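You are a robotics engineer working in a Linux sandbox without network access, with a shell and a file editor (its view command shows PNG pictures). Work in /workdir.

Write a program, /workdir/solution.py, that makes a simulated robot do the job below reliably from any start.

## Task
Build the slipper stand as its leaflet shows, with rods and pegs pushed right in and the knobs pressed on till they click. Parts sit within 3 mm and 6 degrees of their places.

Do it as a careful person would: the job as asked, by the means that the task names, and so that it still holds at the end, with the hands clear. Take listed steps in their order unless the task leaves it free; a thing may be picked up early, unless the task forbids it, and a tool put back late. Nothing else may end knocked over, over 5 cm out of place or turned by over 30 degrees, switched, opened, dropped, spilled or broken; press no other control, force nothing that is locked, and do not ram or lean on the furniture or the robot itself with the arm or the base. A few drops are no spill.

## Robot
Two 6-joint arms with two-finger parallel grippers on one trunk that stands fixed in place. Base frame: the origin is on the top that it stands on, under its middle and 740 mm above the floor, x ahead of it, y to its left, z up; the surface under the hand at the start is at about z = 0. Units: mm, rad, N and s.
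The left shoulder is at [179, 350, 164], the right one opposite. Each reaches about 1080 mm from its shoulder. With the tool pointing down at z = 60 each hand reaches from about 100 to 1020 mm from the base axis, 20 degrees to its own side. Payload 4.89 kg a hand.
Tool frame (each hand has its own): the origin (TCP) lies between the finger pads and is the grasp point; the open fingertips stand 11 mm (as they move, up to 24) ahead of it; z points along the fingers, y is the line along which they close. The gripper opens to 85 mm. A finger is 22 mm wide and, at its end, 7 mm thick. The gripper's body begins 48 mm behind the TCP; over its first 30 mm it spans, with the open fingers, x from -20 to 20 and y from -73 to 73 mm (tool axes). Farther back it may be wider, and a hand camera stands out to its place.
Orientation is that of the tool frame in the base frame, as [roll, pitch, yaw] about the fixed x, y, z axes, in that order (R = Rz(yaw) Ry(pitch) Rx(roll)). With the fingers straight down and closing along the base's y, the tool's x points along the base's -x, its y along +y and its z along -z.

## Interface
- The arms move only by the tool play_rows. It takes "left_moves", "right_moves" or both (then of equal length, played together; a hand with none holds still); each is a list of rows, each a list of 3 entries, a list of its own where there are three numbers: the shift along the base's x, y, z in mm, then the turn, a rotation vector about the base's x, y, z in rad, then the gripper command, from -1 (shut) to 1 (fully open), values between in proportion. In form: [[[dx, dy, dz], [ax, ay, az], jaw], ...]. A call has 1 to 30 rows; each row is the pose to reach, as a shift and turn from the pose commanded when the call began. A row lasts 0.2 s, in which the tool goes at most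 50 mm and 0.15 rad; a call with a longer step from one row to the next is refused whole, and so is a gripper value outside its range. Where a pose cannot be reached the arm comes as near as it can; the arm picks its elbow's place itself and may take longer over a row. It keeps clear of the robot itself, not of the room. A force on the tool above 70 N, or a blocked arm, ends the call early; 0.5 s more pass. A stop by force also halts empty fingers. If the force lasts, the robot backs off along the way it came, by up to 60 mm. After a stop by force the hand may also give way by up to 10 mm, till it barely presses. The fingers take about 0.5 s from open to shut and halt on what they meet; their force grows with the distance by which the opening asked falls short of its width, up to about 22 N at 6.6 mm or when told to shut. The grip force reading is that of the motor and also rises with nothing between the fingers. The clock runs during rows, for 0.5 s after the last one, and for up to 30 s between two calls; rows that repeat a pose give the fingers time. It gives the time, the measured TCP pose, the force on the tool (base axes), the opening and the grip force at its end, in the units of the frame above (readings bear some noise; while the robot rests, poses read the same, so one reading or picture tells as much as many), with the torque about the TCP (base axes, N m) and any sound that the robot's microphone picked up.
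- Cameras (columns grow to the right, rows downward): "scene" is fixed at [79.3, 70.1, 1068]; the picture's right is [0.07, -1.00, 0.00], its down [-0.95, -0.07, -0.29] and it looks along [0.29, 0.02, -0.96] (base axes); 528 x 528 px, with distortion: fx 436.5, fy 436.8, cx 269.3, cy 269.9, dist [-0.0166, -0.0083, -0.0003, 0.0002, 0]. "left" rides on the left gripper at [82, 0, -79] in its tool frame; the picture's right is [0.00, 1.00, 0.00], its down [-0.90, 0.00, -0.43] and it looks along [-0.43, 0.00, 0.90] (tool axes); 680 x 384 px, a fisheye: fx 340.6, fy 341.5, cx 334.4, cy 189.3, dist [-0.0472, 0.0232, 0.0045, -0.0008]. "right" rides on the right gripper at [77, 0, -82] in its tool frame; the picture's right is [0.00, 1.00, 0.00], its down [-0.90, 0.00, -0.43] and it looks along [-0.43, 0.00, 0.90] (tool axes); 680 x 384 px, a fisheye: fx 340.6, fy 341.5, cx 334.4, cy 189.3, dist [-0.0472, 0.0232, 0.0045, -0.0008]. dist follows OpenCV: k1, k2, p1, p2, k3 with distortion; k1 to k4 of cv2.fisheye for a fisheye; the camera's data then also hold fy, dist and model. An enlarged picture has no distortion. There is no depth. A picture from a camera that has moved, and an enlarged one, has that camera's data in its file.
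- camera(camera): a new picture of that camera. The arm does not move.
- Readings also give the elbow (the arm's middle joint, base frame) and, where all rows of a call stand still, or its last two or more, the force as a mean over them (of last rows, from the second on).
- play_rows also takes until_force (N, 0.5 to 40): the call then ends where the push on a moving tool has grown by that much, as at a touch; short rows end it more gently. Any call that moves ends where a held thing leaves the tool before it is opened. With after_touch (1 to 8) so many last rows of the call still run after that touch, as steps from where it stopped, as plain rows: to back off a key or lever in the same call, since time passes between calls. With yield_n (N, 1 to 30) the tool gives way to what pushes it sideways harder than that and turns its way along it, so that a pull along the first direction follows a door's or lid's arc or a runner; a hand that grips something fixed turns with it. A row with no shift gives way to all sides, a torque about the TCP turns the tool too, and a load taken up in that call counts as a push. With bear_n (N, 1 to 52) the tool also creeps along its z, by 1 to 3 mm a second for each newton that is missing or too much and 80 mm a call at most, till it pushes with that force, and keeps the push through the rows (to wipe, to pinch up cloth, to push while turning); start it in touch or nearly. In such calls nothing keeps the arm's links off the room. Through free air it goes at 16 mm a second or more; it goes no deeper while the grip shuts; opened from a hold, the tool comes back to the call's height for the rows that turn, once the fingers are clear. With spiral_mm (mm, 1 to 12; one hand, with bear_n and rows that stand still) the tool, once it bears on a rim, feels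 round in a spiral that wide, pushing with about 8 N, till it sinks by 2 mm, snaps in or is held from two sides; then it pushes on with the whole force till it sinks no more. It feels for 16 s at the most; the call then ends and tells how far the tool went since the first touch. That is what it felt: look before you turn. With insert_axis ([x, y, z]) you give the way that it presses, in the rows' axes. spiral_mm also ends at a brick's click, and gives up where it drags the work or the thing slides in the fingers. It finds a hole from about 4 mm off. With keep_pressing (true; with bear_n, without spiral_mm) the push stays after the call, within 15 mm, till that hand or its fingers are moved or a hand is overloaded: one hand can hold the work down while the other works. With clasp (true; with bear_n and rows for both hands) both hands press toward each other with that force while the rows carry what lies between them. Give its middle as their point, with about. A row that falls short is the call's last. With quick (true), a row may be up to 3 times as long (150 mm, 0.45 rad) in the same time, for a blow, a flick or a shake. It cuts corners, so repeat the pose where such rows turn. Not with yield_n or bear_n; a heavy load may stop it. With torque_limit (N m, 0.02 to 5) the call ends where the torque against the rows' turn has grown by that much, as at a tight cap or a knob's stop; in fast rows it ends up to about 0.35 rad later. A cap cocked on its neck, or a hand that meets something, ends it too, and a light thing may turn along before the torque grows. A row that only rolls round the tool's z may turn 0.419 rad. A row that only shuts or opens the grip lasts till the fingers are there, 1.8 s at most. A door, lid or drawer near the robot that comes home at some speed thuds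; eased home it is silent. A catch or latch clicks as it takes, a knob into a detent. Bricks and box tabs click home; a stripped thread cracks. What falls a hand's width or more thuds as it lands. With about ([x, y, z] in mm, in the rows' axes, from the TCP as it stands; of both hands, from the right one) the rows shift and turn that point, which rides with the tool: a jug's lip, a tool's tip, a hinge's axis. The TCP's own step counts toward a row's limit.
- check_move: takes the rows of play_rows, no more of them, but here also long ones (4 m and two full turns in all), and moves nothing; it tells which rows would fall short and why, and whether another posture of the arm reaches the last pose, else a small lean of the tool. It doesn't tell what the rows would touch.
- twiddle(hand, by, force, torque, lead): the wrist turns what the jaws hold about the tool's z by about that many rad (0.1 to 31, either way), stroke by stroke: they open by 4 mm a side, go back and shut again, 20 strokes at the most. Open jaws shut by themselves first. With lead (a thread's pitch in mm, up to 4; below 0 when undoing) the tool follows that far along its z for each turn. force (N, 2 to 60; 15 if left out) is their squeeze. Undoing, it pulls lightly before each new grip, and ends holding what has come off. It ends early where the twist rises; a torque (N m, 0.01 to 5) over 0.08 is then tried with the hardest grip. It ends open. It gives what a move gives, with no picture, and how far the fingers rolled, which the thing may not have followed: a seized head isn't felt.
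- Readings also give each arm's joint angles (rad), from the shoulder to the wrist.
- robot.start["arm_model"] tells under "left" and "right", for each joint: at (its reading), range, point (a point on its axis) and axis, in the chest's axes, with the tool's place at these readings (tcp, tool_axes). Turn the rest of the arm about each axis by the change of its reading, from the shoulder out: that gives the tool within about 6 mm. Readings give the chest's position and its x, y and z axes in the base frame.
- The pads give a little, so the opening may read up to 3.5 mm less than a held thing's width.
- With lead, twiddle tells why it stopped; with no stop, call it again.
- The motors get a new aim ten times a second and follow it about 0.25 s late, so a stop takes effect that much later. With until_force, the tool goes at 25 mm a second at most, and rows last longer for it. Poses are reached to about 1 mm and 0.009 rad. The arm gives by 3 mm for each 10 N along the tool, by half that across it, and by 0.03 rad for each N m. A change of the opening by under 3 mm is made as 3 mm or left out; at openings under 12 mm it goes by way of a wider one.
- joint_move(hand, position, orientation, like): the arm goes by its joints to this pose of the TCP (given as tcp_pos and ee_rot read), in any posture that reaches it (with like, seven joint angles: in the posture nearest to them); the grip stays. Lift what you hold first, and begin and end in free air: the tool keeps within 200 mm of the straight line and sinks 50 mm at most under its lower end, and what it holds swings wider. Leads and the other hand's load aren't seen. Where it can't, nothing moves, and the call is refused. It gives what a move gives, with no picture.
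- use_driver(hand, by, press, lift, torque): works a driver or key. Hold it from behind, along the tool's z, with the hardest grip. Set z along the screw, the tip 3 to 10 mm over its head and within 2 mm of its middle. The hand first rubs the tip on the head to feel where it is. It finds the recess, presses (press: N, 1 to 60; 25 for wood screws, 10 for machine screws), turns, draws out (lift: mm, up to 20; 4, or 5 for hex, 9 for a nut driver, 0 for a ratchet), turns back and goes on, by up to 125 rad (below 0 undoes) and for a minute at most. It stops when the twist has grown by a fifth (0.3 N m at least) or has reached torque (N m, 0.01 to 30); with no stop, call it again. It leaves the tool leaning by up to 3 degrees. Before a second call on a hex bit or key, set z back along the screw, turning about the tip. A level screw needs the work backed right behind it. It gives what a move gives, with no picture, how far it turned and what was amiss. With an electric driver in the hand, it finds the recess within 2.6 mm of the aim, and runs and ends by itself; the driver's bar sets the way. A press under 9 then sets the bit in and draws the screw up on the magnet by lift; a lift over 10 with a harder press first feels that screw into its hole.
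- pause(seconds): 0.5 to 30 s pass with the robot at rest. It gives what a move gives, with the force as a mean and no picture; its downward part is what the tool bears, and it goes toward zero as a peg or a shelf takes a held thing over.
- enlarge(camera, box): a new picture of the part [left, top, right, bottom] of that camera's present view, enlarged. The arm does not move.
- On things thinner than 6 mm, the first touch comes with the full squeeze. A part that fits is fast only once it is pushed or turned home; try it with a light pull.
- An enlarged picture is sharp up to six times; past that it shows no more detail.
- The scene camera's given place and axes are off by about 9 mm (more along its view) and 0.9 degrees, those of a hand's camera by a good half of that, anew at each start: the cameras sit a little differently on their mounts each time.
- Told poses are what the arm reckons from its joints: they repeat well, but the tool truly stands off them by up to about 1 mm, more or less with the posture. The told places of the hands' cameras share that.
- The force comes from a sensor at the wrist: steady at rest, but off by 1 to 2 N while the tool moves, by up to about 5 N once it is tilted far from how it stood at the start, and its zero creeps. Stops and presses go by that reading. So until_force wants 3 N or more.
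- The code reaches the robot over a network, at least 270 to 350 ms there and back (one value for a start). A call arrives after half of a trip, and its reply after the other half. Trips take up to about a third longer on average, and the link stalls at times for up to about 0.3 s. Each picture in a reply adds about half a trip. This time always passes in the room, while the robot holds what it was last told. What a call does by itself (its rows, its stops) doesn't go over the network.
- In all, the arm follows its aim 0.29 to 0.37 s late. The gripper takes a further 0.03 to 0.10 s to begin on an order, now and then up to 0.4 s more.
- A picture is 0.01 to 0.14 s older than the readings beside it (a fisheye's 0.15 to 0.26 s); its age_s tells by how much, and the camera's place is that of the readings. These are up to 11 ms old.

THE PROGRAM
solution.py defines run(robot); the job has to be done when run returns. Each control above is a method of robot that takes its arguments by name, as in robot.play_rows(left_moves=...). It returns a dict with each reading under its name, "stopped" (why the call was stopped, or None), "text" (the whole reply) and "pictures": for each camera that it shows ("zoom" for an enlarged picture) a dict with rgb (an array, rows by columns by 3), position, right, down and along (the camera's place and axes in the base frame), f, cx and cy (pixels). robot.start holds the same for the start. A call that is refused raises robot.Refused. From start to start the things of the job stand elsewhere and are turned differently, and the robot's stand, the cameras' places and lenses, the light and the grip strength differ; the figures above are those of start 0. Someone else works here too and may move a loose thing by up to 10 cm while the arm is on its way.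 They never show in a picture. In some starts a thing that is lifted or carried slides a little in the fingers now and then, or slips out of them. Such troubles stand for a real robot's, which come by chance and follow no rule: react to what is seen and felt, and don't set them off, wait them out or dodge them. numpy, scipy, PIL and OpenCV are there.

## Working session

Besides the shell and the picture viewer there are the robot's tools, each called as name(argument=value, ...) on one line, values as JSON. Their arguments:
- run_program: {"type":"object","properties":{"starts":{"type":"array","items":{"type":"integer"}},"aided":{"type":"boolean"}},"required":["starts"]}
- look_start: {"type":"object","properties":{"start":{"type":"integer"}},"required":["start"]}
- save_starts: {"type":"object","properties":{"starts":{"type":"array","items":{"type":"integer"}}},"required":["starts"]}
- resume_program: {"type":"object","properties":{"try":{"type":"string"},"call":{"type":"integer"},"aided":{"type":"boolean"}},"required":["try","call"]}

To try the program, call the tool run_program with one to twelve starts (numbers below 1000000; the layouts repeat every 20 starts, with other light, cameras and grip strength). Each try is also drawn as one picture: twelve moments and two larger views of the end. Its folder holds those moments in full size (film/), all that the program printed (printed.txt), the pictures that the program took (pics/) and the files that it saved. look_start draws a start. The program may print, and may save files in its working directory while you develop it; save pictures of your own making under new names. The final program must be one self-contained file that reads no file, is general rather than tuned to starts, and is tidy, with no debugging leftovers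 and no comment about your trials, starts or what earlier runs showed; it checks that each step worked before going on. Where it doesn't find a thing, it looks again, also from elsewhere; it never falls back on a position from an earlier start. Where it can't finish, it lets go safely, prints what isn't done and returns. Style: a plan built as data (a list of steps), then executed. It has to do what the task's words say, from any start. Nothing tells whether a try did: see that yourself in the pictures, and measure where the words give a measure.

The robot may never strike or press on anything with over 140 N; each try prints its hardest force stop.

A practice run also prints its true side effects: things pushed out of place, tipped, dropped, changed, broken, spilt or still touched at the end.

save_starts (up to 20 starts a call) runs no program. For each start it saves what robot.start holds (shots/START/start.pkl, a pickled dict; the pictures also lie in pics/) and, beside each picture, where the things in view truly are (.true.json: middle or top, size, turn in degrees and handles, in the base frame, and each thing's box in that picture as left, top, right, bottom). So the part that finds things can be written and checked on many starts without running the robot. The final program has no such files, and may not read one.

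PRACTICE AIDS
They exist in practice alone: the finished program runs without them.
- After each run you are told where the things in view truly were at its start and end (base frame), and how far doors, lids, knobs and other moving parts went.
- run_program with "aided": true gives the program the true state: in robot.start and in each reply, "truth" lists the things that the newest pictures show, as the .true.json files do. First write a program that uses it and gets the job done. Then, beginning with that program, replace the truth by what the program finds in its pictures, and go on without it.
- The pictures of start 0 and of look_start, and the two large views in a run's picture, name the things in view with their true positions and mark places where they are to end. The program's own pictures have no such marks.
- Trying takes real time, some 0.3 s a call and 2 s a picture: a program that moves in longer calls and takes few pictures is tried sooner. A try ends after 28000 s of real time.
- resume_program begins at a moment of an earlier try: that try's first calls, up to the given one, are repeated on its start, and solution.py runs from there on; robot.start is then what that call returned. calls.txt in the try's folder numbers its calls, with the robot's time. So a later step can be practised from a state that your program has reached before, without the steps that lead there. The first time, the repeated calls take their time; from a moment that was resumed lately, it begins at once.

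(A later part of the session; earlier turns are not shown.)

```bash
cd /workdir && sed -n 620,1130p solution.py
```

```text
        """Frames along a straight move that turns the way in which the wrist has room."""
        turn = wrap(tool_yaw(end) - tool_yaw(start))
        if abs(self.wrist_turn(end)) < WRIST_RANGE:
            turn += 360 * round((self.wrist_turn(end) - self.wrist_turn(start) - turn) / 360)
        rest = Rotation.from_matrix((inv(start) @ frame(yaw=-turn) @ end)[:3, :3]).as_rotvec()
        shift = end[:3, 3] - start[:3, 3]
        count = int(max(1, np.ceil(norm(shift) / step), np.ceil((abs(np.radians(turn)) + norm(rest)) / 0.14)))
        path = []
        for k in np.arange(1, count + 1) / count:
            T = frame(yaw=k * turn) @ start @ twist(np.r_[0, 0, 0, k * rest])
            T[:3, 3] = start[:3, 3] + k * shift
            path.append(T)
        return path

    def rows(self, path):
        """The frames as rows. Past half a turn the rotation vectors run on, so the wrist keeps its direction."""
        jaw = float(np.clip(2 * self.opening / FULL_OPEN - 1, -1, 1))
        rows, turn = [], np.zeros(3)
        for T in map(self.to_told, path):
            least = Rotation.from_matrix(T[:3, :3] @ self.aim[:3, :3].T).as_rotvec()
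            turn = min(least, least - 2 * np.pi * unit(least), key=lambda v: norm(v - turn))
            rows.append([(T[:3, 3] - self.aim[:3, 3]).tolist(), turn.tolist(), jaw])
        return rows

    def play(self, path, **options):
        """Run along the frames. Returns why the hand stopped short, or None."""
        for first in range(0, len(path), 20):
            part, start = path[first:first + 20], self.aim
            reply = self.robot.play_rows(**{f"{self.side}_moves": self.rows(part)}, **options)
            self.read(reply)
            self.aim = self.to_told(part[-1])
            short = reply["stopped"] or ("out of reach" if "out of reach" in reply["text"] else None)
            self.aim_known &= not short and "bear_n" not in options
            if short and "until_force" in options:
                way = unit(self.aim[:3, 3] - start[:3, 3])
                self.aim = shifted(self.aim, way * (way @ (self.told[:3, 3] - self.aim[:3, 3])))
            elif short or "bear_n" in options:
                self.aim = self.told
            if short:
                return short
        return None

    def settle(self):
        """After a stop the commanded pose is in doubt. A move by the joints, on the spot, sets it anew."""
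        if not self.aim_known or norm((self.told - self.aim)[:3, 3]) > 2:
            self.aim, self.aim_known = self.told, True
            self.read(self.robot.joint_move(
                hand=self.side, position=self.aim[:3, 3].tolist(), like=self.joints.tolist(),
                orientation=Rotation.from_matrix(self.aim[:3, :3]).as_euler("xyz").tolist()))

    def move(self, *goals, step=45.0, **options):
        """Go by straight lines on which nothing is expected to be in the way."""
        path = [self.goal]
        for goal in goals:
            path += self.line(path[-1], goal, step)
        short = self.play(path[1:], **options)
        if short:
            raise Trouble(f"the {self.side} hand was stopped: {short}")

    def feel(self, shift, force, step=3.0):
        """Move by `shift` until the push has grown by `force`. Returns whether it met something."""
        return bool(self.play(self.line(self.goal, shifted(self.goal, shift), step), until_force=force))

    def turn_to(self, goal, point, axis):
        """Take up a frame exactly. The arm ignores small turns, so it first rolls a little about an axis."""
        about = frame(*apply(goal, point))
        self.move(about @ twist(np.r_[0, 0, 0, 0.026 * axis]) @ inv(about) @ goal, goal)

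    def placing(self, pose, rolls):
        """The tool's frame that has the held part at this pose; a part that rolls, with the fingers upright."""
        down = inv(self.load)[:3, 2]
        return pose @ frame(roll=-np.degrees(np.arctan2(down[1], -down[2])) * rolls) @ inv(self.load)

    def nearer(self, goal, by):
        """A frame moved toward the arm's own axis."""
        return shifted(goal, np.r_[by * unit(self.axis - goal[:2, 3]), 0])

    def home_in(self, goal, point):
        """Without turning, bring a point of the tool's frame to where the goal would have it."""
        return self.feel(apply(goal, point) - apply(self.pose, point), 5, 5)

    def set_opening(self, opening):
        self.opening = opening
        self.play([self.goal] * 3)

    def rest(self, seconds=0.5):
        self.read(self.robot.pause(seconds=seconds))

    def reaches(self, *goals):
        path = [self.goal]
        for goal in goals:
            path += self.line(path[-1], goal, 400)[::-4][::-1]
        return "every row is in reach" in self.robot.check_move(**{f"{self.side}_moves": self.rows(path[1:])})["text"]

    def camera_at(self, told):
        return self.to_world(told) @ self.mount @ self.mount_error

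    def snap(self, points):
        """An enlarged picture of the part of the camera's view that holds these points."""
        self.lens.pose = self.camera_at(self.told)
        uv, size = self.lens.project(points), np.array(self.lens.rgb.shape[1::-1])
        low, high = (uv.min(0) - 8).clip(0, size - 40), (uv.max(0) + 8).clip(40, size)
        box = [int(v) for v in np.r_[low, np.maximum(high, low + 40)]]
        view = View(self.robot.enlarge(camera=self.side, box=box)["pictures"]["zoom"])
        self.told = view.tcp = view.pose @ inv(self.mount)
        view.pose = self.camera_at(self.told)
        view.blockers.append((gripper_shape(self.width), self.pose))
        return view


def vantage(target, distance, yaw, tilt=0.0, above=10.0):
    """The tool frame from which the camera sees a point `above` degrees above its axis."""
    T = tool(yaw=yaw, tilt=tilt)
    angle = np.radians(CAMERA_PITCH - above)
    sight = CAMERA_AT + distance * np.array([-np.sin(angle), 0, np.cos(angle)])
    return shifted(T, np.array(target, float) - T[:3, :3] @ sight)


# ---------------------------------------------------------------- the job

LEFT, RIGHT, DOWN = (-1, 0, 0), (1, 0, 0), (0, 0, -1)
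SAFE_Z = 260.0
LOW_REACH = 235.0        # how near its own axis an arm holds the fingers straight down
HIGH_REACH = 690.0       # how far from it an arm holds the camera high over the table
SHOULDER_ROOM = 325.0    # how far from it the base has to lie for the other hand to look at it from all sides


def square(centre, half):
    return np.array(centre, float) + [(i * half, j * half, 0) for i in (-1, 1) for j in (-1, 1)]


def border(pose, half_x, half_y):
    """Points round a level rectangle."""
    return apply(pose, Shape(10).rim(0, half_x, half_y, 0).points)


def box_of(shape, pose, margin=8.0):
    """Corners of a box round a thing."""
    low, high = shape.corners.min(0) - margin, shape.corners.max(0) + margin
    return apply(pose, list(itertools.product(*zip(low, high))))


def near(a, b, distance, turn):
    return norm((a - b)[:2, 3]) < distance and abs(wrap(heading(a) - heading(b))) < turn


def level(pose):
    """A part's pose without a pitch or a roll that is too slight to matter."""
    yaw, pitch, roll = Rotation.from_matrix(pose[:3, :3]).as_euler("ZYX", degrees=True)
    return frame(*pose[:3, 3], yaw, pitch * (abs(pitch) > 2), roll * (abs(roll) > 4))


@dataclass(frozen=True)
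class Hold:
    """How a kind of part is gripped from above."""
    spots: tuple      # where along it, the best first
    tips: float       # height of the fingertips in its frame
    width: float
    opening: float
    yaws: tuple       # 180 has the camera on its +x side; at 90 the fingers take it by its ends
    tilt: float = 0   # how far the hand leans toward its +x

    def frames(self, leans):
        """The tool's frames in the part's frame, the most upright first."""
        return [frame(x, pitch=self.tilt, roll=lean) @ tool(0, 0, self.tips + fingertip(self.width), yaw)
                for lean in leans for x in self.spots for yaw in self.yaws]


HOLDS = {
    "heel plate": Hold((0,), 9, 10, 40, (180,)),
    "side board": Hold((0,), 114, 26, 50, (180,)),
    "fallen board": Hold((59,), 1.5, 26, 44, (0,), 35),
    "rod": Hold((96,), -10.5, 19, 32, (180,)),
    "knob": Hold((-3,), -8.5, 22, 36, (0,)),
    "cross rail": Hold((0, 36, -36), 1, 44, 58, (180,)),
    "peg": Hold((6.5,), -9, 15, 27, (180,)),
    "sign": Hold((0,), 17, 4, 24, (180,))}
RELAY_HOLDS = {
    "fallen board": [Hold((64,), -4.5, 26, 44, (0, 180))],
    "rod": [Hold((20, -15, -48, -88), -6.5, 10, 24, (180, 0))],
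    "knob": [Hold((0,), -9, 25, 40, (90, -90)), Hold((0,), -6, 22, 34, (0, 180))],
    "peg": [Hold((12, 27), -5.5, 15, 27, (180, 0)), Hold((-12, -27), -3.5, 8, 20, (180, 0))]}
LEANS = (0, 8, -8, 14, -14, 20, -20, 28, -28, 36, -36, 44, -44)


@dataclass(frozen=True, eq=False)
class Step:
    title: str
    action: Callable
    kind: str = None
    side: str = "right"
    seat: np.ndarray = None    # where the part ends, in the stand's frame
    way: tuple = DOWN          # along which it goes in
    gates: tuple = ()          # how far it is from its seat where it enters an opening
    short: float = 0.0         # how far from its seat the fingers let go of it
    tip: tuple = (0, 0, 0)     # the point of the part that goes in first


class Job:
    def __init__(self, robot):
        self.robot = robot
        self.hands = {side: Hand(robot, side) for side in ("left", "right")}
        self.left, self.right = self.hands.values()
        self.cast, self.trays = {}, {}
        self.bay = self.stand = self.site = None
        self.obstacles, self.mounted, self.left_at, self.failed_grips = [], [], [], []

    # ------------------------------------------------------------ getting about

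    def travel(self, hand, goal, height=SAFE_Z):
        """Up, across and down."""
        hand.settle()
        here = hand.goal
        z = max(height, min(here[2, 3], goal[2, 3]))
        hand.move(*[shifted(T, UP * (z - T[2, 3])) for T in (here, goal) if T[2, 3] < z - 1], goal)

    def park(self, hand):
        y = self.trays[hand.side][1, 3] if hand.side in self.trays else hand.sign * 380
        goal = tool(380, hand.sign * max(abs(y), 330), 330)
        if hand.sign * (hand.goal[1, 3] - goal[1, 3]) < -30 or self.stand is None:
            self.travel(hand, goal, 330)

    def other(self, hand):
        return self.right if hand is self.left else self.left

    # ------------------------------------------------------------ finding things

    def snap(self, hand, points):
        view = hand.snap(points)
        view.blockers += [(KINDS[s.kind].shape, self.stand @ s.seat) for s in self.mounted]
        return view

    def overview(self, hand, x, y):
        over = (x, y)
        if self.bay is not None:
            over = np.clip(over, (220, self.trays["right"][1, 3]), (self.bay[0, 3] + 30, self.trays["left"][1, 3]))
        goal = vantage((*over, 0), 520, 0, 14, 13)
        self.travel(hand, hand.nearer(goal, max(0, norm(goal[:2, 3] - hand.axis) - HIGH_REACH)), 330)
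        view = hand.snap(square((x, y, 0), 195))
        self.cast.setdefault(hand.side, colour_cast(view))
        return view

    def find_tray(self, hand):
        """Look for the tray on this hand's side, from several places if need be. Returns its pose and the view."""
        for x, y in ((350, 315), (270, 370), (430, 370), (350, 230)):
            centre = np.array([x, 55 + y * hand.sign])
            view = self.overview(hand, *centre)
            score, pose = spot(KINDS["tray"], view, centre, 200, self.cast[hand.side])[0]
            if score > 0.4:
                return pose, view
        raise Trouble("a tray is not to be seen")

    def survey(self):
        for hand in self.hands.values():
            self.park(hand)
        for hand in self.hands.values():
            tray, view = self.find_tray(hand)
            self.trays[hand.side] = tray @ frame(yaw=180 * (tray[1, 0] > 0))
            self.obstacles.append(border(tray, 148, 125))
            self.obstacles += [border(T, 100, 22) for s, T in
                               spot(KINDS["cross rail"], view, tray[:2, 3], 200, self.cast[hand.side]) if s > 0.55]
            self.park(hand)
        left, right = self.trays.values()
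        self.bay = frame(*(left[:2, 3] + right[:2, 3]) / 2, 0, (heading(left) + heading(right)) / 2)

    def find_base(self):
        """Look for the base between the trays, and then farther round."""
        self.park(self.left)
        for x, y in ((0, -60), (0, -170), (-130, -120), (130, -120), (0, 20)):
            centre = apply(self.bay, (x, y, 0))[:2]
            score, pose = spot(KINDS["base"], self.overview(self.right, *centre), centre, 200, self.cast["right"])[0]
            if score > 0.5:
                return pose @ frame(yaw=180 * (pose[1, 0] > 0))
        raise Trouble("the base is not to be seen")

    def base_views(self):
        return [vantage(self.stand[:3, 3] + (x, 0, BASE_TOP), 300, yaw)
                for yaw, x in ((-85, 80), (-85, -60), (0, 0), (85, -60), (85, 80))]

    def label_view(self):
        return vantage(apply(self.stand, (0, -20, BASE_TOP)), 290, heading(self.stand) + 90, -15)

    def gauge(self, hand):
        """A view of the base and the base's pose by it, for a camera whose place is not yet known exactly."""
        view = hand.snap(box_of(BASE, self.stand, 16))
        _, rough = spot(KINDS["base"], view, self.stand[:2, 3], 40, self.cast[hand.side])[0]
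        rough = rough @ frame(yaw=180 * round(wrap(heading(self.stand) - heading(rough)) / 180))
        guesses = [shifted(rough, unit(rough[:3, 3] - view.eye) * far) for far in (-7, 7)]
        pose, share = best_fit(BASE, guesses, [view], (2, 2, 4, 0.6, 0.6, 1))
        if share < 0.7:
            raise Trouble("the base is not to be seen")
        return view, pose

    def calibrate(self, hand):
        """Learn where the hand's camera sits and how its arm errs, from views of the base."""
        sightings = []
        for goal in self.base_views():
            hand.move(goal)
            view, pose = self.gauge(hand)
            edges = Edges(view, BASE, pose, 3)
            sightings.append((view, edges, *edges.nearest(0.7)))

        def misses(p):
            hand.mount_error, hand.lean_error = twist(p[:6]), np.r_[p[6:8], 0]
            base, out = frame(p[8], p[9], 0, p[10]), [p[6:8] * 200]
            for view, edges, offset, weight in sightings:
                expected = apply(view.pose @ inv(hand.camera_at(view.tcp)) @ base, edges.points)
                out.append(np.sqrt(weight) * (((expected - edges.world) * edges.across).sum(1) - offset))
            return np.concatenate(out)

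        hand.shift_error = np.zeros(3)
        solution = least_squares(misses, np.r_[np.zeros(8), self.stand[:2, 3], heading(self.stand)],
                                 loss="soft_l1", f_scale=0.2, x_scale="jac")
        agree = np.sqrt(np.mean(misses(solution.x) ** 2)) < 0.5
        if not agree:
            hand.mount_error, hand.lean_error = np.eye(4), np.zeros(3)
            raise Moved("the views of the base do not agree")
        return frame(*solution.x[8:10], 0, solution.x[10])

    def label_shows(self, hand):
        """Whether the base's long side at -y bears the brass label."""
        hand.move(self.label_view())
        view = hand.snap(box_of(BASE, self.stand))
        x, z = np.meshgrid(np.linspace(-28, 28, 29), np.linspace(8, 16, 5))
        (a, b, _), (a_side, b_side, _) = (
            tint(view.sample(view.rgb, view.project(apply(self.stand, np.dstack([along, 0 * x - 75, z])))))
            for along in (x, x / 2 + 75))
        return np.median(b - a) - np.median(b_side - a_side) > 0.22

    def sight_stand(self, hand, spread=3.0, view=None):
        """Look at the base and bring its pose up to date."""
        view = view or self.snap(hand, box_of(BASE, self.stand))
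        pose, share = follow(BASE, self.stand, [view], (spread, spread, 0.3, 0.03, 0.03, spread / 2))
        if share < 0.6:
            raise Moved("the base is not where it was")
        self.stand = self.site = frame(*pose[:2, 3], 0, heading(pose))

    def find_stand(self, hand):
        """Find the stand again after it has been moved."""
        self.park(self.other(hand))
        view = self.overview(hand, *self.stand[:2, 3])
        found = spot(KINDS["base"], view, self.stand[:2, 3], 130, self.cast[hand.side])[:2]
        found = [T @ frame(yaw=180 * round(wrap(heading(self.stand) - heading(T)) / 180)) for _, T in found]
        pose, _ = best_fit(BASE, found + [self.stand], [view], (4, 4, 0.3, 0.03, 0.03, 3))
        self.stand = frame(*pose[:2, 3], 0, heading(pose))
        self.inspect(hand, [])

    # ------------------------------------------------------------ step 1: the base

    def base_place(self):
        """Between the trays; turned a little where the front rod would else set out too near the right arm's foot."""
        places = [self.bay @ frame(0, 15, 0, turn) for turn in range(0, 11, 2)]
        return max(places, key=lambda T: min(LOW_REACH, norm(apply(T, (316, -ROD_Y, 0))[:2] - self.right.axis)))

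    def base_route(self, place):
        """Poses through which the base slides to its place: to the freest spot, round, and on."""
        things = np.vstack(self.obstacles + [border(self.bay @ frame(0, 225), 220, 100), border(frame(), 60, 60)])
        turn = wrap(heading(place) - heading(self.stand))

        def route(pivot):
            a, b = self.stand[:2, 3], place[:2, 3]
            return ([frame(*(a + k * (pivot - a)), 0, heading(self.stand)) for k in np.linspace(0.2, 1, 5)]
                    + [frame(*pivot, 0, heading(self.stand) + k * turn) for k in np.linspace(0, 1, 25)]
                    + [frame(*(pivot + k * (b - pivot)), 0, heading(place)) for k in np.linspace(0.2, 1, 5)])

        def room(pivot):
            gaps = [norm((abs(apply(inv(T), things)[:, :2]) - (105, 75)).clip(0), axis=1).min() for T in route(pivot)]
            gaps = np.minimum(gaps, 25)
            return gaps[4:].min() + 0.1 * gaps.mean() - 0.01 * norm(pivot - place[:2, 3])

        pivot = max((apply(self.bay, (x, y, 0))[:2] for x in range(-40, 41, 10) for y in range(-120, 21, 10)), key=room)
        rest = np.r_[pivot - place[:2, 3], 0]
        return ([frame(*pivot, 0, heading(self.stand) + k * turn) for k in np.linspace(0, 1, int(abs(turn) / 20) + 2)]
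                + [shifted(place, k * rest) for k in np.linspace(1, 0, int(norm(rest) / 30) + 2)[1:]])

    def place_base(self, step):
        if self.bay is None:
            self.survey()
        self.stand = self.find_base()
        if self.cramped():
            self.draw_out()
            self.stand = self.find_base()
            if self.cramped():
                raise Trouble("the base lies too near the robot")
        self.stand = self.calibrate(self.right)
        self.stand = self.stand @ frame(yaw=180 * (not self.label_shows(self.right)))
        place = self.base_place()
        for _ in range(4):
            if near(self.stand, place, 12, 4):
                break
            self.slide_base(self.right, place)
        if not near(self.stand, place, 30, 12):
            raise Trouble("the base is not in its place")
        if not self.label_shows(self.right):
            raise Trouble("the label is not in front")
        self.park(self.right)
        self.travel(self.left, vantage(apply(self.stand, (0, 0, BASE_TOP)), 300, -85))
        seen = self.calibrate(self.left)
        self.left.shift_error = self.stand[:3, 3] - seen[:3, 3]

    def drag(self, hand, goal):
        """Move with something that rubs on the table and may catch now and then."""
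        for _ in range(4):
            caught = hand.play(hand.line(hand.goal, goal, 12), until_force=25)
            hand.settle()
            if not caught:
                return
        raise Trouble("the base does not slide")

    def pinch_base(self, hand, grip, wall):
        """Come down round a wall of the base and shut the fingers on it."""
        hand.move(shifted(grip, 10 * UP))
        if hand.feel(-10 * UP, 6) and hand.pose[2, 3] > grip[2, 3] + 2:
            raise Trouble("the fingers do not get round the base's wall")
        hand.set_opening(0)
        if abs(hand.width - wall + 1) > 4:
            raise Trouble("the base is not between the fingers")

    def cramped(self):
        """Whether the base lies so near the robot that the right hand cannot get round it."""
        return (norm(self.stand[:2, 3] - self.left.axis) < SHOULDER_ROOM
                or not self.right.reaches(*self.base_views(), self.label_view()))

    def draw_out(self):
        """The nearer hand draws the base into the open, with the rim of its recess loosely between the fingers."""
        hand = self.left if self.stand[1, 3] > 0 else self.right
        self.park(self.other(hand))
        way = (self.base_route(self.base_place())[0] - self.stand)[:3, 3]
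        options = []
        for y, yaw in itertools.product((68, -68), (0, 180)):
            grip = tool(0, y, BASE_TOP - 3.5 + fingertip(14), yaw)
            goal = self.stand @ grip
            if hand.turns_through([goal, shifted(goal, way)], 10) and hand.reaches(shifted(goal, 150 * UP), goal):
                options.append((norm(goal[:2, 3] - hand.axis) + goal[0, 3] - abs(hand.wrist_turn(goal)) / 10, grip))
        if not options:
            raise Trouble("no grip on the base is in reach")
        _, grip = max(options, key=lambda option: option[0])
        hand.opening = 40
        hand.move(shifted(self.stand @ grip, 150 * UP))
        _, pose = self.gauge(hand)
        goal = frame(*pose[:2, 3], 0, heading(pose)) @ grip
        self.pinch_base(hand, goal, 14)
        hand.set_opening(19)
        self.drag(hand, shifted(goal, way))
        hand.set_opening(30)
        hand.move(shifted(hand.goal, 60 * UP))
        hand.opening = FULL_OPEN
        self.park(hand)

    def base_grip(self, hand, route):
        """A pinch on the wall between a slot and the base's end, and as much of the route as the arm then follows."""
        for count in range(len(route), 0, -1):
            poses, options = [self.stand] + route[:count], []
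            for end, yaw in itertools.product((1, -1), (90, -90)):
                grip = tool(end * 96.3, 0, BASE_TOP - 5 + fingertip(17.5), yaw)
                if hand.turns_through([T @ grip for T in poses], 30):
                    nearest = min(norm((T @ grip)[:2, 3]) for T in poses)
                    farthest_turn = max(abs(hand.wrist_turn(T @ grip)) for T in poses)
                    options.append((min(nearest, 250) - 0.3 * farthest_turn, grip))
            for _, grip in sorted(options, key=lambda option: -option[0]):
                if hand.reaches(shifted(self.stand @ grip, 130 * UP), *[T @ grip for T in poses]):
                    return grip, route[:count]
        raise Trouble("no grip on the base is in reach")

    def slide_base(self, hand, place):
        """Slide the base toward its place. It twists in the pinch, so it is watched on the way."""
        grip, route = self.base_grip(hand, self.base_route(place))
        hand.opening = 22
        for height in (130, 14):
            hand.move(shifted(self.stand @ grip, height * UP))
            self.sight_stand(hand)
        self.pinch_base(hand, self.stand @ grip, 17.5)
        held = grip
        for T in route + route[-1:] * 4:
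            if not hand.turns_through([hand.goal, T @ held], 5):
                break
            self.drag(hand, T @ held)
            view = hand.snap(box_of(BASE, T, 20))
            guesses = [hand.pose @ frame(yaw=lag) @ inv(grip) for lag in range(-16, 17, 8)]
            pose, share = best_fit(BASE, guesses, [view], (1.5, 3, 0.3, 0.03, 0.03, 2))
            if share < 0.4:
                self.stand = T
                break
            self.stand = frame(*pose[:2, 3], 0, heading(pose))
            held = inv(self.stand) @ hand.goal
            if T is route[-1] and near(self.stand, T, 7, 2):
                break
        hand.move(self.stand @ grip)
        hand.set_opening(23)
        hand.move(shifted(hand.goal, 60 * UP))
        hand.opening = FULL_OPEN
        hand.move(vantage(apply(self.stand, (0, 0, BASE_TOP)), 300, heading(self.stand) + 90))
        self.sight_stand(hand, 8)

    # ------------------------------------------------------------ fetching a part

    def has_room(self, goal):
        """Whether at this frame of the tool the hand keeps off table and stand, and the wrist off the walls."""
        x, y, z = apply(inv(self.stand) @ goal, HULL).T
        top = 172 if sum(step.kind == "side board" for step in self.mounted) == 2 else 50
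        across, back, _ = apply(inv(self.bay) @ goal, (0, 0, -400))
        return (z > np.where((abs(x) < 115) & (abs(y) < 75), top, 22)).all() and abs(across) < 650 and back < 230

    def grip_for(self, hand, kind, pose, holds):
        """A hold that the arm reaches, with its most upright frame; or None.

        What has failed or has a finger on the sign comes last, and so does the yaw that turns the wrist farther."""
        def drawbacks(choice):
            hold, goal = choice[0], pose @ choice[1]
            alike = [norm((goal - T)[:3, 3]) < 12 and abs(goal[:2, 1] @ T[:2, 1]) > 0.5 for T in self.failed_grips]
            x, y, _ = abs(apply(inv(goal) @ self.trays["right"], SIGN_IN_TRAY)).T
```

```bash
cd /workdir && sed -n 1130,1768p solution.py
```

```text
            x, y, _ = abs(apply(inv(goal) @ self.trays["right"], SIGN_IN_TRAY)).T
            on_sign = ((x < 15) & (abs(y - hold.opening / 2 - 7) < 13)).any()
            return sum(alike) + on_sign, len(hold.yaws) > 1 and abs(hand.wrist_turn(goal)) > 110

        choices = [(hold, grip) for hold in holds for grip in hold.frames(LEANS if kind.round else (0,))]
        for hold, grip in sorted(choices, key=drawbacks):
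            goal = level(pose) @ grip
            nearer = hand.nearer(goal, 6)
            if self.has_room(goal) and hand.reaches(nearer @ frame(z=-150), nearer, shifted(nearer, 45 * UP)):
                return hold, grip
        return None

    def locate(self, hand, kind, rough, eye):
        """The true pose of a part that was spotted from `eye`, at whatever height it lies; or None."""
        views, middle = [], rough[:3, 3] + UP * (kind.level - kind.rest)
        tilt = min(np.clip((420 - middle[0]) / 9, 5, 24), (160 + self.bay[0, 3] - middle[0]) / 8)
        about = frame(*middle, roll=16 * hand.sign * (kind.shape is BOARD))
        for yaw, more in ((0, -8), (-25 * hand.sign, 9)):
            self.travel(hand, about @ vantage((0, 0, 0), 320, yaw, tilt + more, 13), 200)
            views.append(self.snap(hand, box_of(kind.shape, rough, 25)))
        guesses = [(rough, (4, 4, 1.5, 0.3, 0.3, 4))]
        if kind.lying is None:
            crest = frame(z=kind.level - kind.rest)
            guesses += [(rough @ crest @ frame(roll=lean) @ inv(crest), (3, 3, 1, 2, 0.3, 3)) for lean in (6, -6)]
        else:
            ray = (middle - eye) / (middle - eye)[2]
            slant = frame(pitch=800 / np.ptp(kind.shape.corners[:, 0])) if kind.round else frame(roll=18)
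            for turn, top in itertools.product((frame(), slant, inv(slant)), (TRAY_FLOOR, 0, 13, BASE_TOP)):
                guess = shifted(rough, ray * (top + kind.lying - rough[2, 3])) @ turn
                guesses.append((guess, (4, 4, 3, 0.3 if kind.round else 4, 3, 4)))
            guesses = [g for g in guesses if g[0][2, 3] > RECESS_FLOOR or not self.over_stand(rough)]
        best, best_share = None, 0.38
        for guess, spread in guesses:
            pose, _ = fit(kind.shape, guess, views, spread)
            share = min(fit(kind.shape, pose, [view], (1, 1, 0.3, 0.3, 1, 0.5), nearby=True)[1] for view in views)
            if share > best_share + 0.06 and coloured(kind, views[0], pose, self.cast[hand.side]):
                best, best_share = pose, share
            if best_share > 0.65:
                break
        return best

    def find(self, hand, kind, centre):
        """The pose of a loose part of this kind round a point of the table, or None."""
        view = self.overview(hand, *centre)
        found = spot(kind, view, centre, 200, self.cast[hand.side])
        least = 0.55 if kind.colour is wood else 0.45
        found = [(score < found[0][0] - 0.15, hand.sign * T[1, 3], T)
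                 for score, T in found if score > least and self.within_bounds(hand, T)]
        for _, _, rough in sorted(found, key=lambda f: f[:2]):
            rough = rough @ frame(yaw=180 * (kind.period == 180 and rough[1, 0] > 0))
            pose = self.locate(hand, kind, rough, view.eye)
            if pose is not None:
                return pose
        return None

    def search(self, hand, kind):
        """Look for a part where it was last let go, in its tray, and all over this side of the table."""
        tray = self.trays[hand.side][:2, 3]
        for centre in self.left_at + [tray, tray] + [apply(self.bay, (-hand.sign * x, y, 0))[:2] for x, y in (
                (100, -120), (400, 100), (400, -150), (-200, -100))]:
            pose = self.find(hand, kind, centre)
            if pose is None and kind.shape is BOARD:
                pose = self.stand_up(hand, centre)
            if pose is not None:
                return pose
        raise Trouble(f"no {kind.name} is to be seen")

    def within_bounds(self, hand, pose):
        """Whether this is a place for a loose part: off the leaflet, the walls, the other arm and what is mounted."""
        x, y, _ = apply(inv(self.bay), pose[:3, 3])
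        among_mounted = self.over_stand(pose) and len(self.mounted) > 1
        return -580 < hand.sign * x < 260 and -260 < y < (135 if abs(x) < 260 else 225) and not among_mounted

    def over_stand(self, pose):
        x, y, _ = apply(inv(self.stand), pose[:3, 3])
        return abs(x) < 120 and abs(y) < 75

    def sight_again(self, hand, kind, pose, spread, least):
        """The pose of a part that the hand is about to grip; it may have been moved meanwhile."""
        view = hand.snap(box_of(kind.shape, pose, 15))
        pose, share = fit(kind.shape, pose, [view], spread)
        if share < least or (kind.lying is not None and not ends_show(kind.shape, pose, view)):
            raise Trouble(f"the {kind.name} is not where it was")
        return pose

    def take(self, hand, kind, pose, choice):
        """Grip a part and lift it."""
        if choice is None:
            raise Trouble(f"there is no grip on the {kind.name}")
        hold, grip = choice
        hand.opening = hold.opening
        hand.move(*[level(pose) @ grip @ frame(z=-back) for back in (150, 45)])
        hand.settle()
        seen = self.sight_again(hand, kind, pose, (2, 2, 0.3, 0.3, 0.5, 1.5), 0.45)
        pose = level(seen)
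        self.failed_grips.append(pose @ grip)
        hand.move(pose @ grip @ frame(z=-30))
        if hand.feel(30 * (pose @ grip)[:3, 2], 5, 5):
            if norm((hand.pose - pose @ grip)[:3, 3]) > min(8, -hold.tips if kind.round else 8):
                raise Trouble(f"the fingers do not get round the {kind.name}")
            hand.move(hand.goal @ frame(z=fingertip(hold.opening) - fingertip(hold.width) - 1.5))
        self.sight_again(hand, kind, seen, (1, 1, 0.3, 0.3, 0.5, 0.5), 0.35)
        hand.set_opening(0)
        if abs(hand.width - hold.width) > 2.5:
            hand.set_opening(hold.opening)
            raise Trouble(f"the fingers did not close on the {kind.name} alone")
        self.failed_grips = []
        hand.taken_at, hand.hold, hand.load = hand.goal, hold, inv(grip)
        hand.load[[0, 2], 3] = (inv(hand.pose) @ pose)[[0, 2], 3]
        hand.move(shifted(hand.goal, 40 * UP), step=10)
        hand.rest()
        if not hand.holds:
            raise Trouble(f"the {kind.name} is not in the hand")
        if grip[2, 2] > -0.995:
            hand.move(hand.goal @ frame(z=-80))

    def put_down(self, hand, goal, height=230.0):
        """Set the held part down where the tool's frame `goal` has it resting, and let go."""
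        self.travel(hand, shifted(goal, 35 * UP), height)
        hand.feel(-40 * UP, 4, 4)
        pose, hand.load = hand.pose @ hand.load, None
        self.left_at = [pose[:2, 3]]
        hand.set_opening(hand.width + 15)
        hand.move(hand.goal @ frame(z=-40))
        return pose

    def bore_shows(self, hand, pose):
        """Whether the knob's end at -x is the open one."""
        hand.move(vantage(pose[:3, 3], 190, heading(pose), -15, -5))
        view = hand.snap(box_of(KNOB, pose))
        face, _ = fit(KNOB, pose, [view], (1.5, 1.5, 0.3, 0.3, 0.3, 1.5))
        rings = [apply(face, Shape().ring(-12.5, 0, 0, radius).points[None]) for radius in (2.5, 6.7)]
        middle, round_it = (np.median(view.sample(view.tones, view.project(ring))) for ring in rings)
        return middle < 0.85 * round_it

    def relay(self, hand, kind, pose):
        """Lay a part where the fingers get well round it: on its tray's floor, or if it is long, behind the tray."""
        self.take(hand, kind, pose, self.grip_for(hand, kind, pose, RELAY_HOLDS[kind.name]))
        tray, height = self.trays[hand.side], 230
        if kind.shape is KNOB:
            place = min((tray @ frame(60, 25, TRAY_FLOOR + kind.lying, yaw) for yaw in (0, 180)),
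                        key=lambda T: abs(wrap(tool_yaw(hand.placing(T, True)) - tool_yaw(hand.goal))))
            height = 80 if norm((pose - tray)[:2, 3]) < 170 else 230
        elif kind.shape is FALLEN_BOARD:
            place = tray @ frame(52, 35, TRAY_FLOOR + kind.lying)
        else:
            place = tray @ frame(-60 * hand.sign, 178, kind.lying, 90 + 90 * hand.sign)
        pose = self.put_down(hand, hand.placing(place, kind.round), height)
        pose = frame(*pose[:2, 3], place[2, 3], heading(place))
        pose = self.locate(hand, kind, pose, pose[:3, 3] + 300 * UP)
        if pose is None:
            raise Trouble(f"the {kind.name} is not where it was put")
        return pose

    def stand_up(self, hand, centre):
        """Look for a side board that has fallen flat, and stand it on its tongue. Returns its pose then, or None."""
        kind = KINDS["fallen board"]
        pose = self.find(hand, kind, centre)
        if pose is None:
            return None
        pose = self.relay(hand, kind, pose)
        self.take(hand, kind, pose, self.grip_for(hand, kind, pose, [HOLDS[kind.name]]))
        place = self.trays[hand.side] @ frame(60, 35, TRAY_FLOOR + 77, 180, -90)
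        for _ in range(2):
            self.travel(hand, shifted(hand.placing(place, False), 60 * UP), 230)
            self.sight_load(hand, kind)
        self.put_down(hand, hand.placing(place, False), 0)
        return self.find(hand, KINDS["side board"], place[:2, 3])

    def fetch(self, hand, kind):
        """Find a part and take it as it is to be held for mounting."""
        pose, holds = self.search(hand, kind), [HOLDS[kind.name]]
        awkward = kind.shape is KNOB or (kind.round and len(self.failed_grips) > 1 and pose[2, 3] < kind.rest - 4)
        choice = None if awkward else self.grip_for(hand, kind, pose, holds)
        if choice is None and kind.round:
            pose = self.relay(hand, kind, pose)
            if kind.shape is KNOB:
                pose = level(pose) @ frame(yaw=180 * self.bore_shows(hand, level(pose)))
            choice = self.grip_for(hand, kind, pose, holds)
        self.take(hand, kind, pose, choice)

    def sight_load(self, hand, kind, also=np.zeros((0, 3))):
        """Look at the part in the hand and bring its place there up to date."""
        view = self.snap(hand, np.vstack([box_of(kind.shape, hand.pose @ hand.load), also]))
        pose = hand.pose @ hand.load
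        pose = edge_on(view, edge_on(view, pose)) if kind.shape is SIGN else pose
        pose, share = follow(kind.shape, pose, [view], (3, 0.5, 3, 0.3, 3, 0.5))
        if share < 0.5:
            guesses = [hand.pose @ frame(pitch=turn) @ hand.load for turn in range(-18, 19, 6)]
            pose, share = best_fit(kind.shape, guesses, [view], (5, 0.5, 5, 0.3, 3, 0.5))
        if share < 0.4 or not hand.holds:
            raise Trouble(f"the {kind.name} is not in the hand as it was")
        hand.load = inv(hand.pose) @ pose
        view.blockers.append((kind.shape, pose))
        return view

    # ------------------------------------------------------------ lining a part up

    def gap(self, hand, step):
        """How far the held part's tip still has to go."""
        return (apply(step.seat, step.tip) - apply(inv(self.site) @ hand.pose @ hand.load, step.tip)) @ step.way

    def before(self, hand, step, distance):
        """The tool's frame that has the held part lined up this far before its seat."""
        return hand.placing(self.site @ shifted(step.seat, -distance * np.array(step.way)), KINDS[step.kind].round)

    def witness(self, hand, step, gate):
        """The other hand's camera measures the rod against the hole that it enters next, from two sides."""
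        other, views = self.other(hand), []
        hole = apply(step.seat, step.tip) - gate * np.array(step.way)
        board = self.stand @ frame(np.copysign(BOARD_X, hole[0]), 0, BASE_TOP)
        for lean in (27, -27):
            goal = self.stand @ frame(*hole, roll=lean + 0.1 * hole[1]) @ vantage((10, 0, 0), 200, 180, 10, 3)
            self.travel(other, goal, 240 if norm(goal[:2, 3] - other.goal[:2, 3]) < 130 else 300)
            view = self.snap(other, apply(self.stand, square(hole + (35, 0, 0), 75)))
            view.blockers = view.blockers[:1] + [(ROD, hand.pose @ hand.load)]
            seen, share = follow(BOARD, board, [view], (2, 2, 1, 1, 1.5, 0.5))
            if share < 0.5:
                raise Moved("the side board is not where it was")
            there = apply(self.stand, hole)
            view.pose = shifted(view.pose, there - apply(seen @ inv(board), there))
            view.blockers[1:] = [(BOARD, self.stand @ frame(x, 0, BASE_TOP)) for x in (-BOARD_X, BOARD_X)]
            views.append(view)
        spread = (1.5, 1.5, 2.5, 0.03, 1.2, 0.5)
        pose, share = fit(ROD, hand.pose @ hand.load, views, spread)
        if share < 0.55:
            guesses = [hand.pose @ frame(pitch=droop) @ hand.load for droop in range(-9, 10, 3)]
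            pose, share = best_fit(ROD, guesses, views, spread)
        if share < 0.5:
            raise Trouble("the rod is not to be seen")
        hand.load = inv(hand.pose) @ pose

    def look(self, hand, step, gate):
        """Measure the held part and, where it shows, what the part goes into."""
        kind = KINDS[step.kind]
        if step.kind == "rod":
            self.sight_load(hand, kind)
            self.witness(hand, step, gate)
        elif step.kind == "knob":
            rod = self.stand @ frame(0, *step.seat[1:3, 3])
            view = self.sight_load(hand, kind, box_of(ROD_STUB, rod))
            view.blockers = []
            seen, share = fit(ROD_STUB, rod, [view], (0.3, 0.8, 0.1, 0.03, 0.03, 0.03))
            if share > 0.7 and norm((seen - rod)[:3, 3]) < 3:
                self.site = shifted(self.stand, (seen - rod)[:3, 3])
        elif step.kind == "sign":
            rail = self.site @ frame(z=RAIL_Z)
            view = self.sight_load(hand, kind, box_of(RAIL, rail))
            rail, share = follow(RAIL, rail, [view], (2, 1, 0.3, 0.1, 0.1, 0.5))
            if share < 0.5:
                raise Moved("the cross rail is not where it was")
            self.site = frame(*rail[:2, 3], 0, heading(rail))
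        elif step.kind in ("cross rail", "peg"):
            self.sight_load(hand, kind)
        else:
            self.sight_stand(hand, 2, self.sight_load(hand, kind, box_of(BASE, self.stand)))

    def line_up(self, hand, step, gate, aside):
        """Bring the part's tip, truly aligned, to just before an opening."""
        tip, way = np.array(step.tip), self.stand[:3, :3] @ step.way
        self.look(hand, step, gate)
        for _ in range(3):
            hand.turn_to(self.before(hand, step, gate + 9), apply(hand.load, tip), way)
            self.look(hand, step, gate)
            if norm(untwist(inv(self.before(hand, step, gate)) @ hand.pose)[3:]) < 0.03:
                break
        for distance in (5.5, 2):
            if hand.home_in(shifted(self.before(hand, step, gate + distance), aside), apply(hand.load, tip)):
                break
< truncated lines 270-326 >
... is stuck")
        for _ in range(3):
            self.swing(hand, step, gate)
            if self.advance(hand, step, step.short):
                return
            self.withdraw(hand, step, gate + 10)
        raise Trouble("the rod does not go into the far board")

    # ------------------------------------------------------------ pressing

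    def prop(self, hand, point, way, run, force=4):
        """Bring the side of the shut fingers to a point of the stand, along `way`."""
        way = np.array(way, float)
        goal = self.stand @ tool(*point - 11 * way + UP * (fingertip(0) - 7), 180 * (way[0] < 0))
        start = shifted(goal, -run * self.stand[:3, :3] @ way)
        hand.opening = 0
        self.travel(hand, shifted(start, 25 * UP), 200)
        if hand.feel(-25 * UP, 5, 5):
            raise Trouble("something is in the fingers' way")
        hand.feel(goal[:3, 3] - hand.goal[:3, 3], force, 3)
        hand.aim_known = False

    def leave(self, hand, way):
        back = shifted(hand.goal, -10 * self.stand[:3, :3] @ way)
        hand.move(back, shifted(back, 70 * UP))

    def play_both(self, goals):
        reply = self.robot.play_rows(**{f"{hand.side}_moves": hand.rows([T] * 3) for hand, T in goals.items()})
        for hand, T in goals.items():
            hand.read(reply)
            hand.aim = hand.told if reply["stopped"] else hand.to_told(T)

    def squeeze(self, end, force):
        """The right hand holds its fingers at `end` while the left closes in, until a snap or that force."""
        way = self.stand[:3, 0]
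        idle = (self.right.force - self.left.force) @ way / 2
        for _ in range(14):
            back = np.clip(end + 11 - apply(inv(self.stand), self.right.pose[:3, 3])[0], -2, 2)
            self.play_both({self.left: shifted(self.left.goal, 1.2 * way),
                            self.right: shifted(self.right.goal, back * way)})
            push = (self.right.force - self.left.force) @ way / 2 - min(idle, 0)
            if self.left.snapped or push > force:
                break
        self.play_both({hand: hand.pose for hand in self.hands.values()})
        return push

    # ------------------------------------------------------------ checking

    def inspect(self, hand, steps, limit=2.5):
        """Look at the stand. Returns those of the steps whose part is not in its seat, with how far it is off."""
        self.park(self.other(hand))
        hand.opening = FULL_OPEN
        amiss = dict.fromkeys(steps, np.inf)
        for aside in (0, 35 * hand.sign, -20 * hand.sign):
            self.travel(hand, vantage(apply(self.stand, (0, 0, 70)), 330, heading(self.stand) + 90 - aside, -8), 260)
            view = self.snap(hand, apply(self.stand, list(itertools.product((-125, 125), (-80, 80), (0, 170)))))
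            self.sight_stand(hand, 3, view)
            amiss = {step: min(off, self.offset(view, step, self.cast[hand.side])) for step, off in amiss.items()}
            amiss = {step: off for step, off in amiss.items() if off >= limit}
            if not amiss:
                break
        return amiss

    def offset(self, view, step, cast):
        """How far a part is from its seat."""
        seat, kind = self.stand @ step.seat, KINDS[step.kind]
        if kind.shape is SIGN:
            return self.sign_offset(view, cast)
        view = view.without(kind.shape, seat)
        spread = (0.5, 0.5, 1, 0.3, 2, 0.3) if kind.shape is BOARD else (3, 1, 1, 0.3, 0.5, 0.5)
        pose, share = follow(kind.shape, seat, [view], spread)
        there = share > 0.38 and coloured(kind, view, pose, cast)
        there = there and not (kind.shape is PLATE and recess_shows(view, seat, cast))
        middle = kind.shape.corners.mean(0)
        return norm(apply(pose, middle) - apply(seat, middle)) if there else np.inf

    def sign_offset(self, view, cast):
        """How far the sign's worst corner is from where the rail's slot has it."""
        rail = self.stand @ frame(z=RAIL_Z)
        rail, _ = follow(RAIL, rail, [view.without(RAIL, rail)], (2, 1, 0.5, 0.1, 0.1, 0.5))
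        seat = rail @ frame(z=SIGN_Z - RAIL_Z)
        view = view.without(SIGN, seat)
        pose, share = follow(SIGN, seat, [view], (1, 0.5, 0.3, 0.3, 2, 0.3))
        there = share > 0.65 and coloured(KINDS["sign"], view, pose, cast)
        return norm(apply(pose, SIGN.corners) - apply(seat, SIGN.corners), axis=1).max() if there else np.inf

    # ------------------------------------------------------------ the steps

    def bring(self, step):
        """Have the step's part in the hand, before its first opening."""
        hand = self.hands[step.side]
        if hand.load is None:
            self.park(self.other(hand))
            self.fetch(hand, KINDS[step.kind])
        self.site = self.stand
        self.travel(hand, self.before(hand, step, step.gates[0] + 30), 230)
        hand.rest()
        hand.idle = hand.force
        return hand

    def release(self, hand, step):
        hand.load, self.left_at = None, []
        hand.set_opening(HOLDS[step.kind].opening)
        hand.move(shifted(hand.goal, 60 * UP))
        if step not in self.mounted:
            self.mounted.append(step)

    def confirm(self, hand, step, limit=6.0):
        """Check the step's part. If it has come to lie beside its seat, it is to be fetched from there."""
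        off = self.inspect(hand, [step], limit).get(step)
        if off is None:
            return
        if step.way[2] or off > 20:
            stray = self.find(hand, KINDS[step.kind], self.stand[:2, 3])
            if stray is not None and abs(apply(inv(self.bay), stray[:3, 3])[0]) < 180 and (
                    norm((stray - self.stand @ step.seat)[:3, 3]) > 3):
                self.mounted.remove(step)
                self.left_at = [stray[:2, 3]]
        raise Trouble(f"the {step.kind} is not in its seat")

    def lower(self, step):
        """A part that goes in from above."""
        if step not in self.mounted:
            hand = self.bring(step)
            self.enter(hand, step, 0)
            self.release(hand, step)
        self.confirm(self.hands[step.side], step)

    def slot_in(self, step):
        """The sign. An end that is left standing on the slot's rim is swept in by fingers that pass just over it."""
        hand = self.hands[step.side]
        if step not in self.mounted:
            self.bring(step)
            self.enter(hand, step, 0)
            self.release(hand, step)
        if self.inspect(hand, [step], 3):
            for way in (LEFT, RIGHT):
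                self.prop(hand, apply(step.seat, (-41 * way[0], 0, 42)), way, 14, 3)
                self.leave(hand, way)
            self.confirm(hand, step, 3)

    def push_in(self, hand, step, force):
        """Push a rod or a peg the rest of the way with the shut fingers."""
        end = KINDS[step.kind].shape.corners[:, 0].max() + 1.5
        self.prop(hand, apply(step.seat, (end, 0, 0)), step.way, 28, force)
        self.leave(hand, step.way)

    def thread(self, step):
        """A rod, held by its head, goes through both boards while the other hand's camera watches."""
        hand = self.hands[step.side]
        if step not in self.mounted:
            self.bring(step)
            self.enter(hand, step, step.gates[0] - 20)
            self.cross(hand, step)
            self.release(hand, step)
            self.park(self.other(hand))
        self.push_in(hand, step, 4)
        self.confirm(hand, step)

    def lock(self, step):
        """A peg goes in while the other hand backs the frame, at the rail's far end or at the peg that is there."""
        hand, back = self.hands[step.side], np.negative(step.way)
        pegged = any(s.kind == "peg" and s is not step for s in self.mounted)
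        end, z = (PEG_END, PEG_Z) if pegged else (100, RAIL_Z + 10)
        if step not in self.mounted:
            self.bring(step)
        self.prop(self.other(hand), np.array([end * step.way[0], 0, z]), back, 16)
        if step not in self.mounted:
            self.enter(hand, step, step.short)
            self.release(hand, step)
        self.push_in(hand, step, 10)
        self.leave(self.other(hand), back)
        self.confirm(hand, step)

    def press_on(self, step):
        """A knob: the right hand backs the rod's head while the left presses the knob on till it snaps."""
        head = np.array([ROD_END, step.seat[1, 3], ROD_Z])
        if step not in self.mounted:
            hand = self.bring(step)
            hand.snapped = False
            self.prop(self.right, head, LEFT, 14)
            self.enter(hand, step, 4)
            self.squeeze(ROD_END, 22)
            self.release(hand, step)
        elif not self.left.snapped:
            self.prop(self.right, head, LEFT, 14)
        if not self.left.snapped:
            self.prop(self.left, apply(step.seat, (-14.5, 0, 0)), RIGHT, 14)
            self.squeeze(ROD_END, 40)
            self.leave(self.left, RIGHT)
        self.leave(self.right, LEFT)
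        if not self.left.snapped:
            raise Trouble("the knob did not snap on")
        self.confirm(self.left, step, 8)

    def straighten(self, step):
        """Stand the side boards upright by pinching each tenon where it belongs."""
        hand, boards = self.hands[step.side], [s for s in self.mounted if s.kind == "side board"]
        self.inspect(hand, [])
        for board in boards:
            grip = self.stand @ board.seat @ tool(0, 0, 124 + fingertip(12), 90)
            hand.opening = 44
            self.travel(hand, shifted(grip, 35 * UP), 230)
            if hand.feel(-35 * UP, 5, 5):
                raise Trouble("something is in the fingers' way")
            hand.set_opening(0)
            hand.set_opening(30)
            hand.move(shifted(hand.goal, 45 * UP))
        if self.inspect(hand, boards, 1.8):
            raise Trouble("a side board leans")

    def push_pegs(self, step):
        """Both hands push the pegs right in, which also stands the frame upright."""
        self.left.snapped = False
        for hand, way in ((self.right, LEFT), (self.left, RIGHT)):
            self.prop(hand, np.array([-way[0] * PEG_END, 0, PEG_Z]), way, 12)
        push = self.squeeze(PEG_END, 7)
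        self.leave(self.left, RIGHT)
        self.leave(self.right, LEFT)
        if push < 5 or self.inspect(self.right, [s for s in self.mounted if s.kind == "peg"]):
            raise Trouble("a peg is not right in")

    def review(self, step):
        """Measure every part. A frame that leans is stood up again."""
        if self.inspect(self.right, self.mounted, 2.0):
            self.push_pegs(step)
            amiss = self.inspect(self.right, self.mounted, 3.0)
            if amiss:
                raise Trouble("not in its seat: " + ", ".join(s.title for s in amiss))
        self.park(self.right)

    # ------------------------------------------------------------ when a step fails

    def clear(self, step):
        """Get both hands clear of the work. A part that is still held stays in the hand."""
        for hand in self.hands.values():
            hand.rest()
            if hand.load is not None and not hand.holds:
                hand.load = None
                self.left_at = [hand.pose[:2, 3]]
        hand = self.hands[step.side]
        if hand.load is not None and norm((hand.pose @ hand.load - self.stand @ step.seat)[:3, 3]) < step.gates[0] + 25:
            self.withdraw(hand, step, step.gates[0] + 30)
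        for hand in self.hands.values():
            if hand.pose[2, 3] < 180:
                if hand.load is None:
                    hand.set_opening(min(FULL_OPEN, hand.width + 8))
                hand.feel(-50 * hand.goal[:3, 2], 15, 6)
                hand.feel(UP * (230 - hand.pose[2, 3]), 15, 6)

    def recover(self, step, trouble, keep):
        """After a failure: hands clear, a held part kept for another try or else put back, the stand found again."""
        self.clear(step)
        for hand in self.hands.values():
            if hand.load is None:
                self.park(hand)
        hand = self.hands[step.side]
        if hand.load is not None and not (keep and hand.hold is HOLDS[step.kind]):
            self.put_down(hand, hand.taken_at)
        if step is not PLAN[0] and (isinstance(trouble, Moved) or not keep):
            watcher = hand if hand.load is None else self.other(hand)
            self.find_stand(watcher)
            self.park(watcher)

    def let_go(self):
        """Lower what is still held until it rests, open the fingers and rise."""
        for hand in self.hands.values():
            if hand.load is not None:
                hand.feel(-hand.pose[2, 3] * UP, 4, 4)
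                hand.set_opening(min(FULL_OPEN, hand.width + 15))
                hand.feel(80 * UP, 15, 6)

    def perform(self, step):
        """Do a step, in a few attempts if need be. Returns whether it was done."""
        for keep in (True, False) * 3:
            try:
                step.action(self, step)
                return True
            except (Trouble, self.robot.Refused) as trouble:
                print(f"{step.title}: {trouble}")
                try:
                    self.recover(step, trouble, keep)
                except (Trouble, self.robot.Refused) as further:
                    print(f"{step.title}: {further}")
        return False


PLAN = [
    Step("base, label to the front", Job.place_base),
    Step("heel plate", Job.lower, "heel plate", "left", frame(z=RECESS_FLOOR), gates=(6,)),
    Step("right side board", Job.lower, "side board", "left", frame(BOARD_X, 0, BASE_TOP), DOWN, (16,), 0, (0, 0, -16)),
    Step("left side board", Job.lower, "side board", "left", frame(-BOARD_X, 0, BASE_TOP), DOWN, (16,), 0, (0, 0, -16)),
    Step("back rod", Job.thread, "rod", "right", frame(2, ROD_Y, ROD_Z), LEFT, (188, 26), 10, (-103, 0, 0)),
    Step("front rod", Job.thread, "rod", "right", frame(2, -ROD_Y, ROD_Z), LEFT, (188, 26), 10, (-103, 0, 0)),
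    Step("back knob", Job.press_on, "knob", "left", frame(-99.5, ROD_Y, KNOB_Z), RIGHT, (16,), 0, (12.5, 0, 0)),
    Step("front knob", Job.press_on, "knob", "left", frame(-99.5, -ROD_Y, KNOB_Z), RIGHT, (16,), 0, (12.5, 0, 0)),
    Step("side boards upright", Job.straighten),
    Step("cross rail", Job.lower, "cross rail", "right", frame(z=RAIL_Z), gates=(33,)),
    Step("right peg", Job.lock, "peg", "right", frame(90, 0, PEG_Z), LEFT, (27,), 16.5, (-30, 0, 0)),
    Step("left peg", Job.lock, "peg", "left", frame(-90, 0, PEG_Z, 180), RIGHT, (27,), 16.5, (-30, 0, 0)),
    Step("pegs right in", Job.push_pegs),
    Step("sign", Job.slot_in, "sign", "right", frame(z=SIGN_Z), gates=(9,)),
    Step("last check", Job.review),
]


def run(robot):
    job = Job(robot)
    for number, step in enumerate(PLAN):
        if not job.perform(step):
            job.let_go()
            print("Not done: " + "; ".join(left.title for left in PLAN[number:]))
            return
    print("The slipper stand is built.")
```

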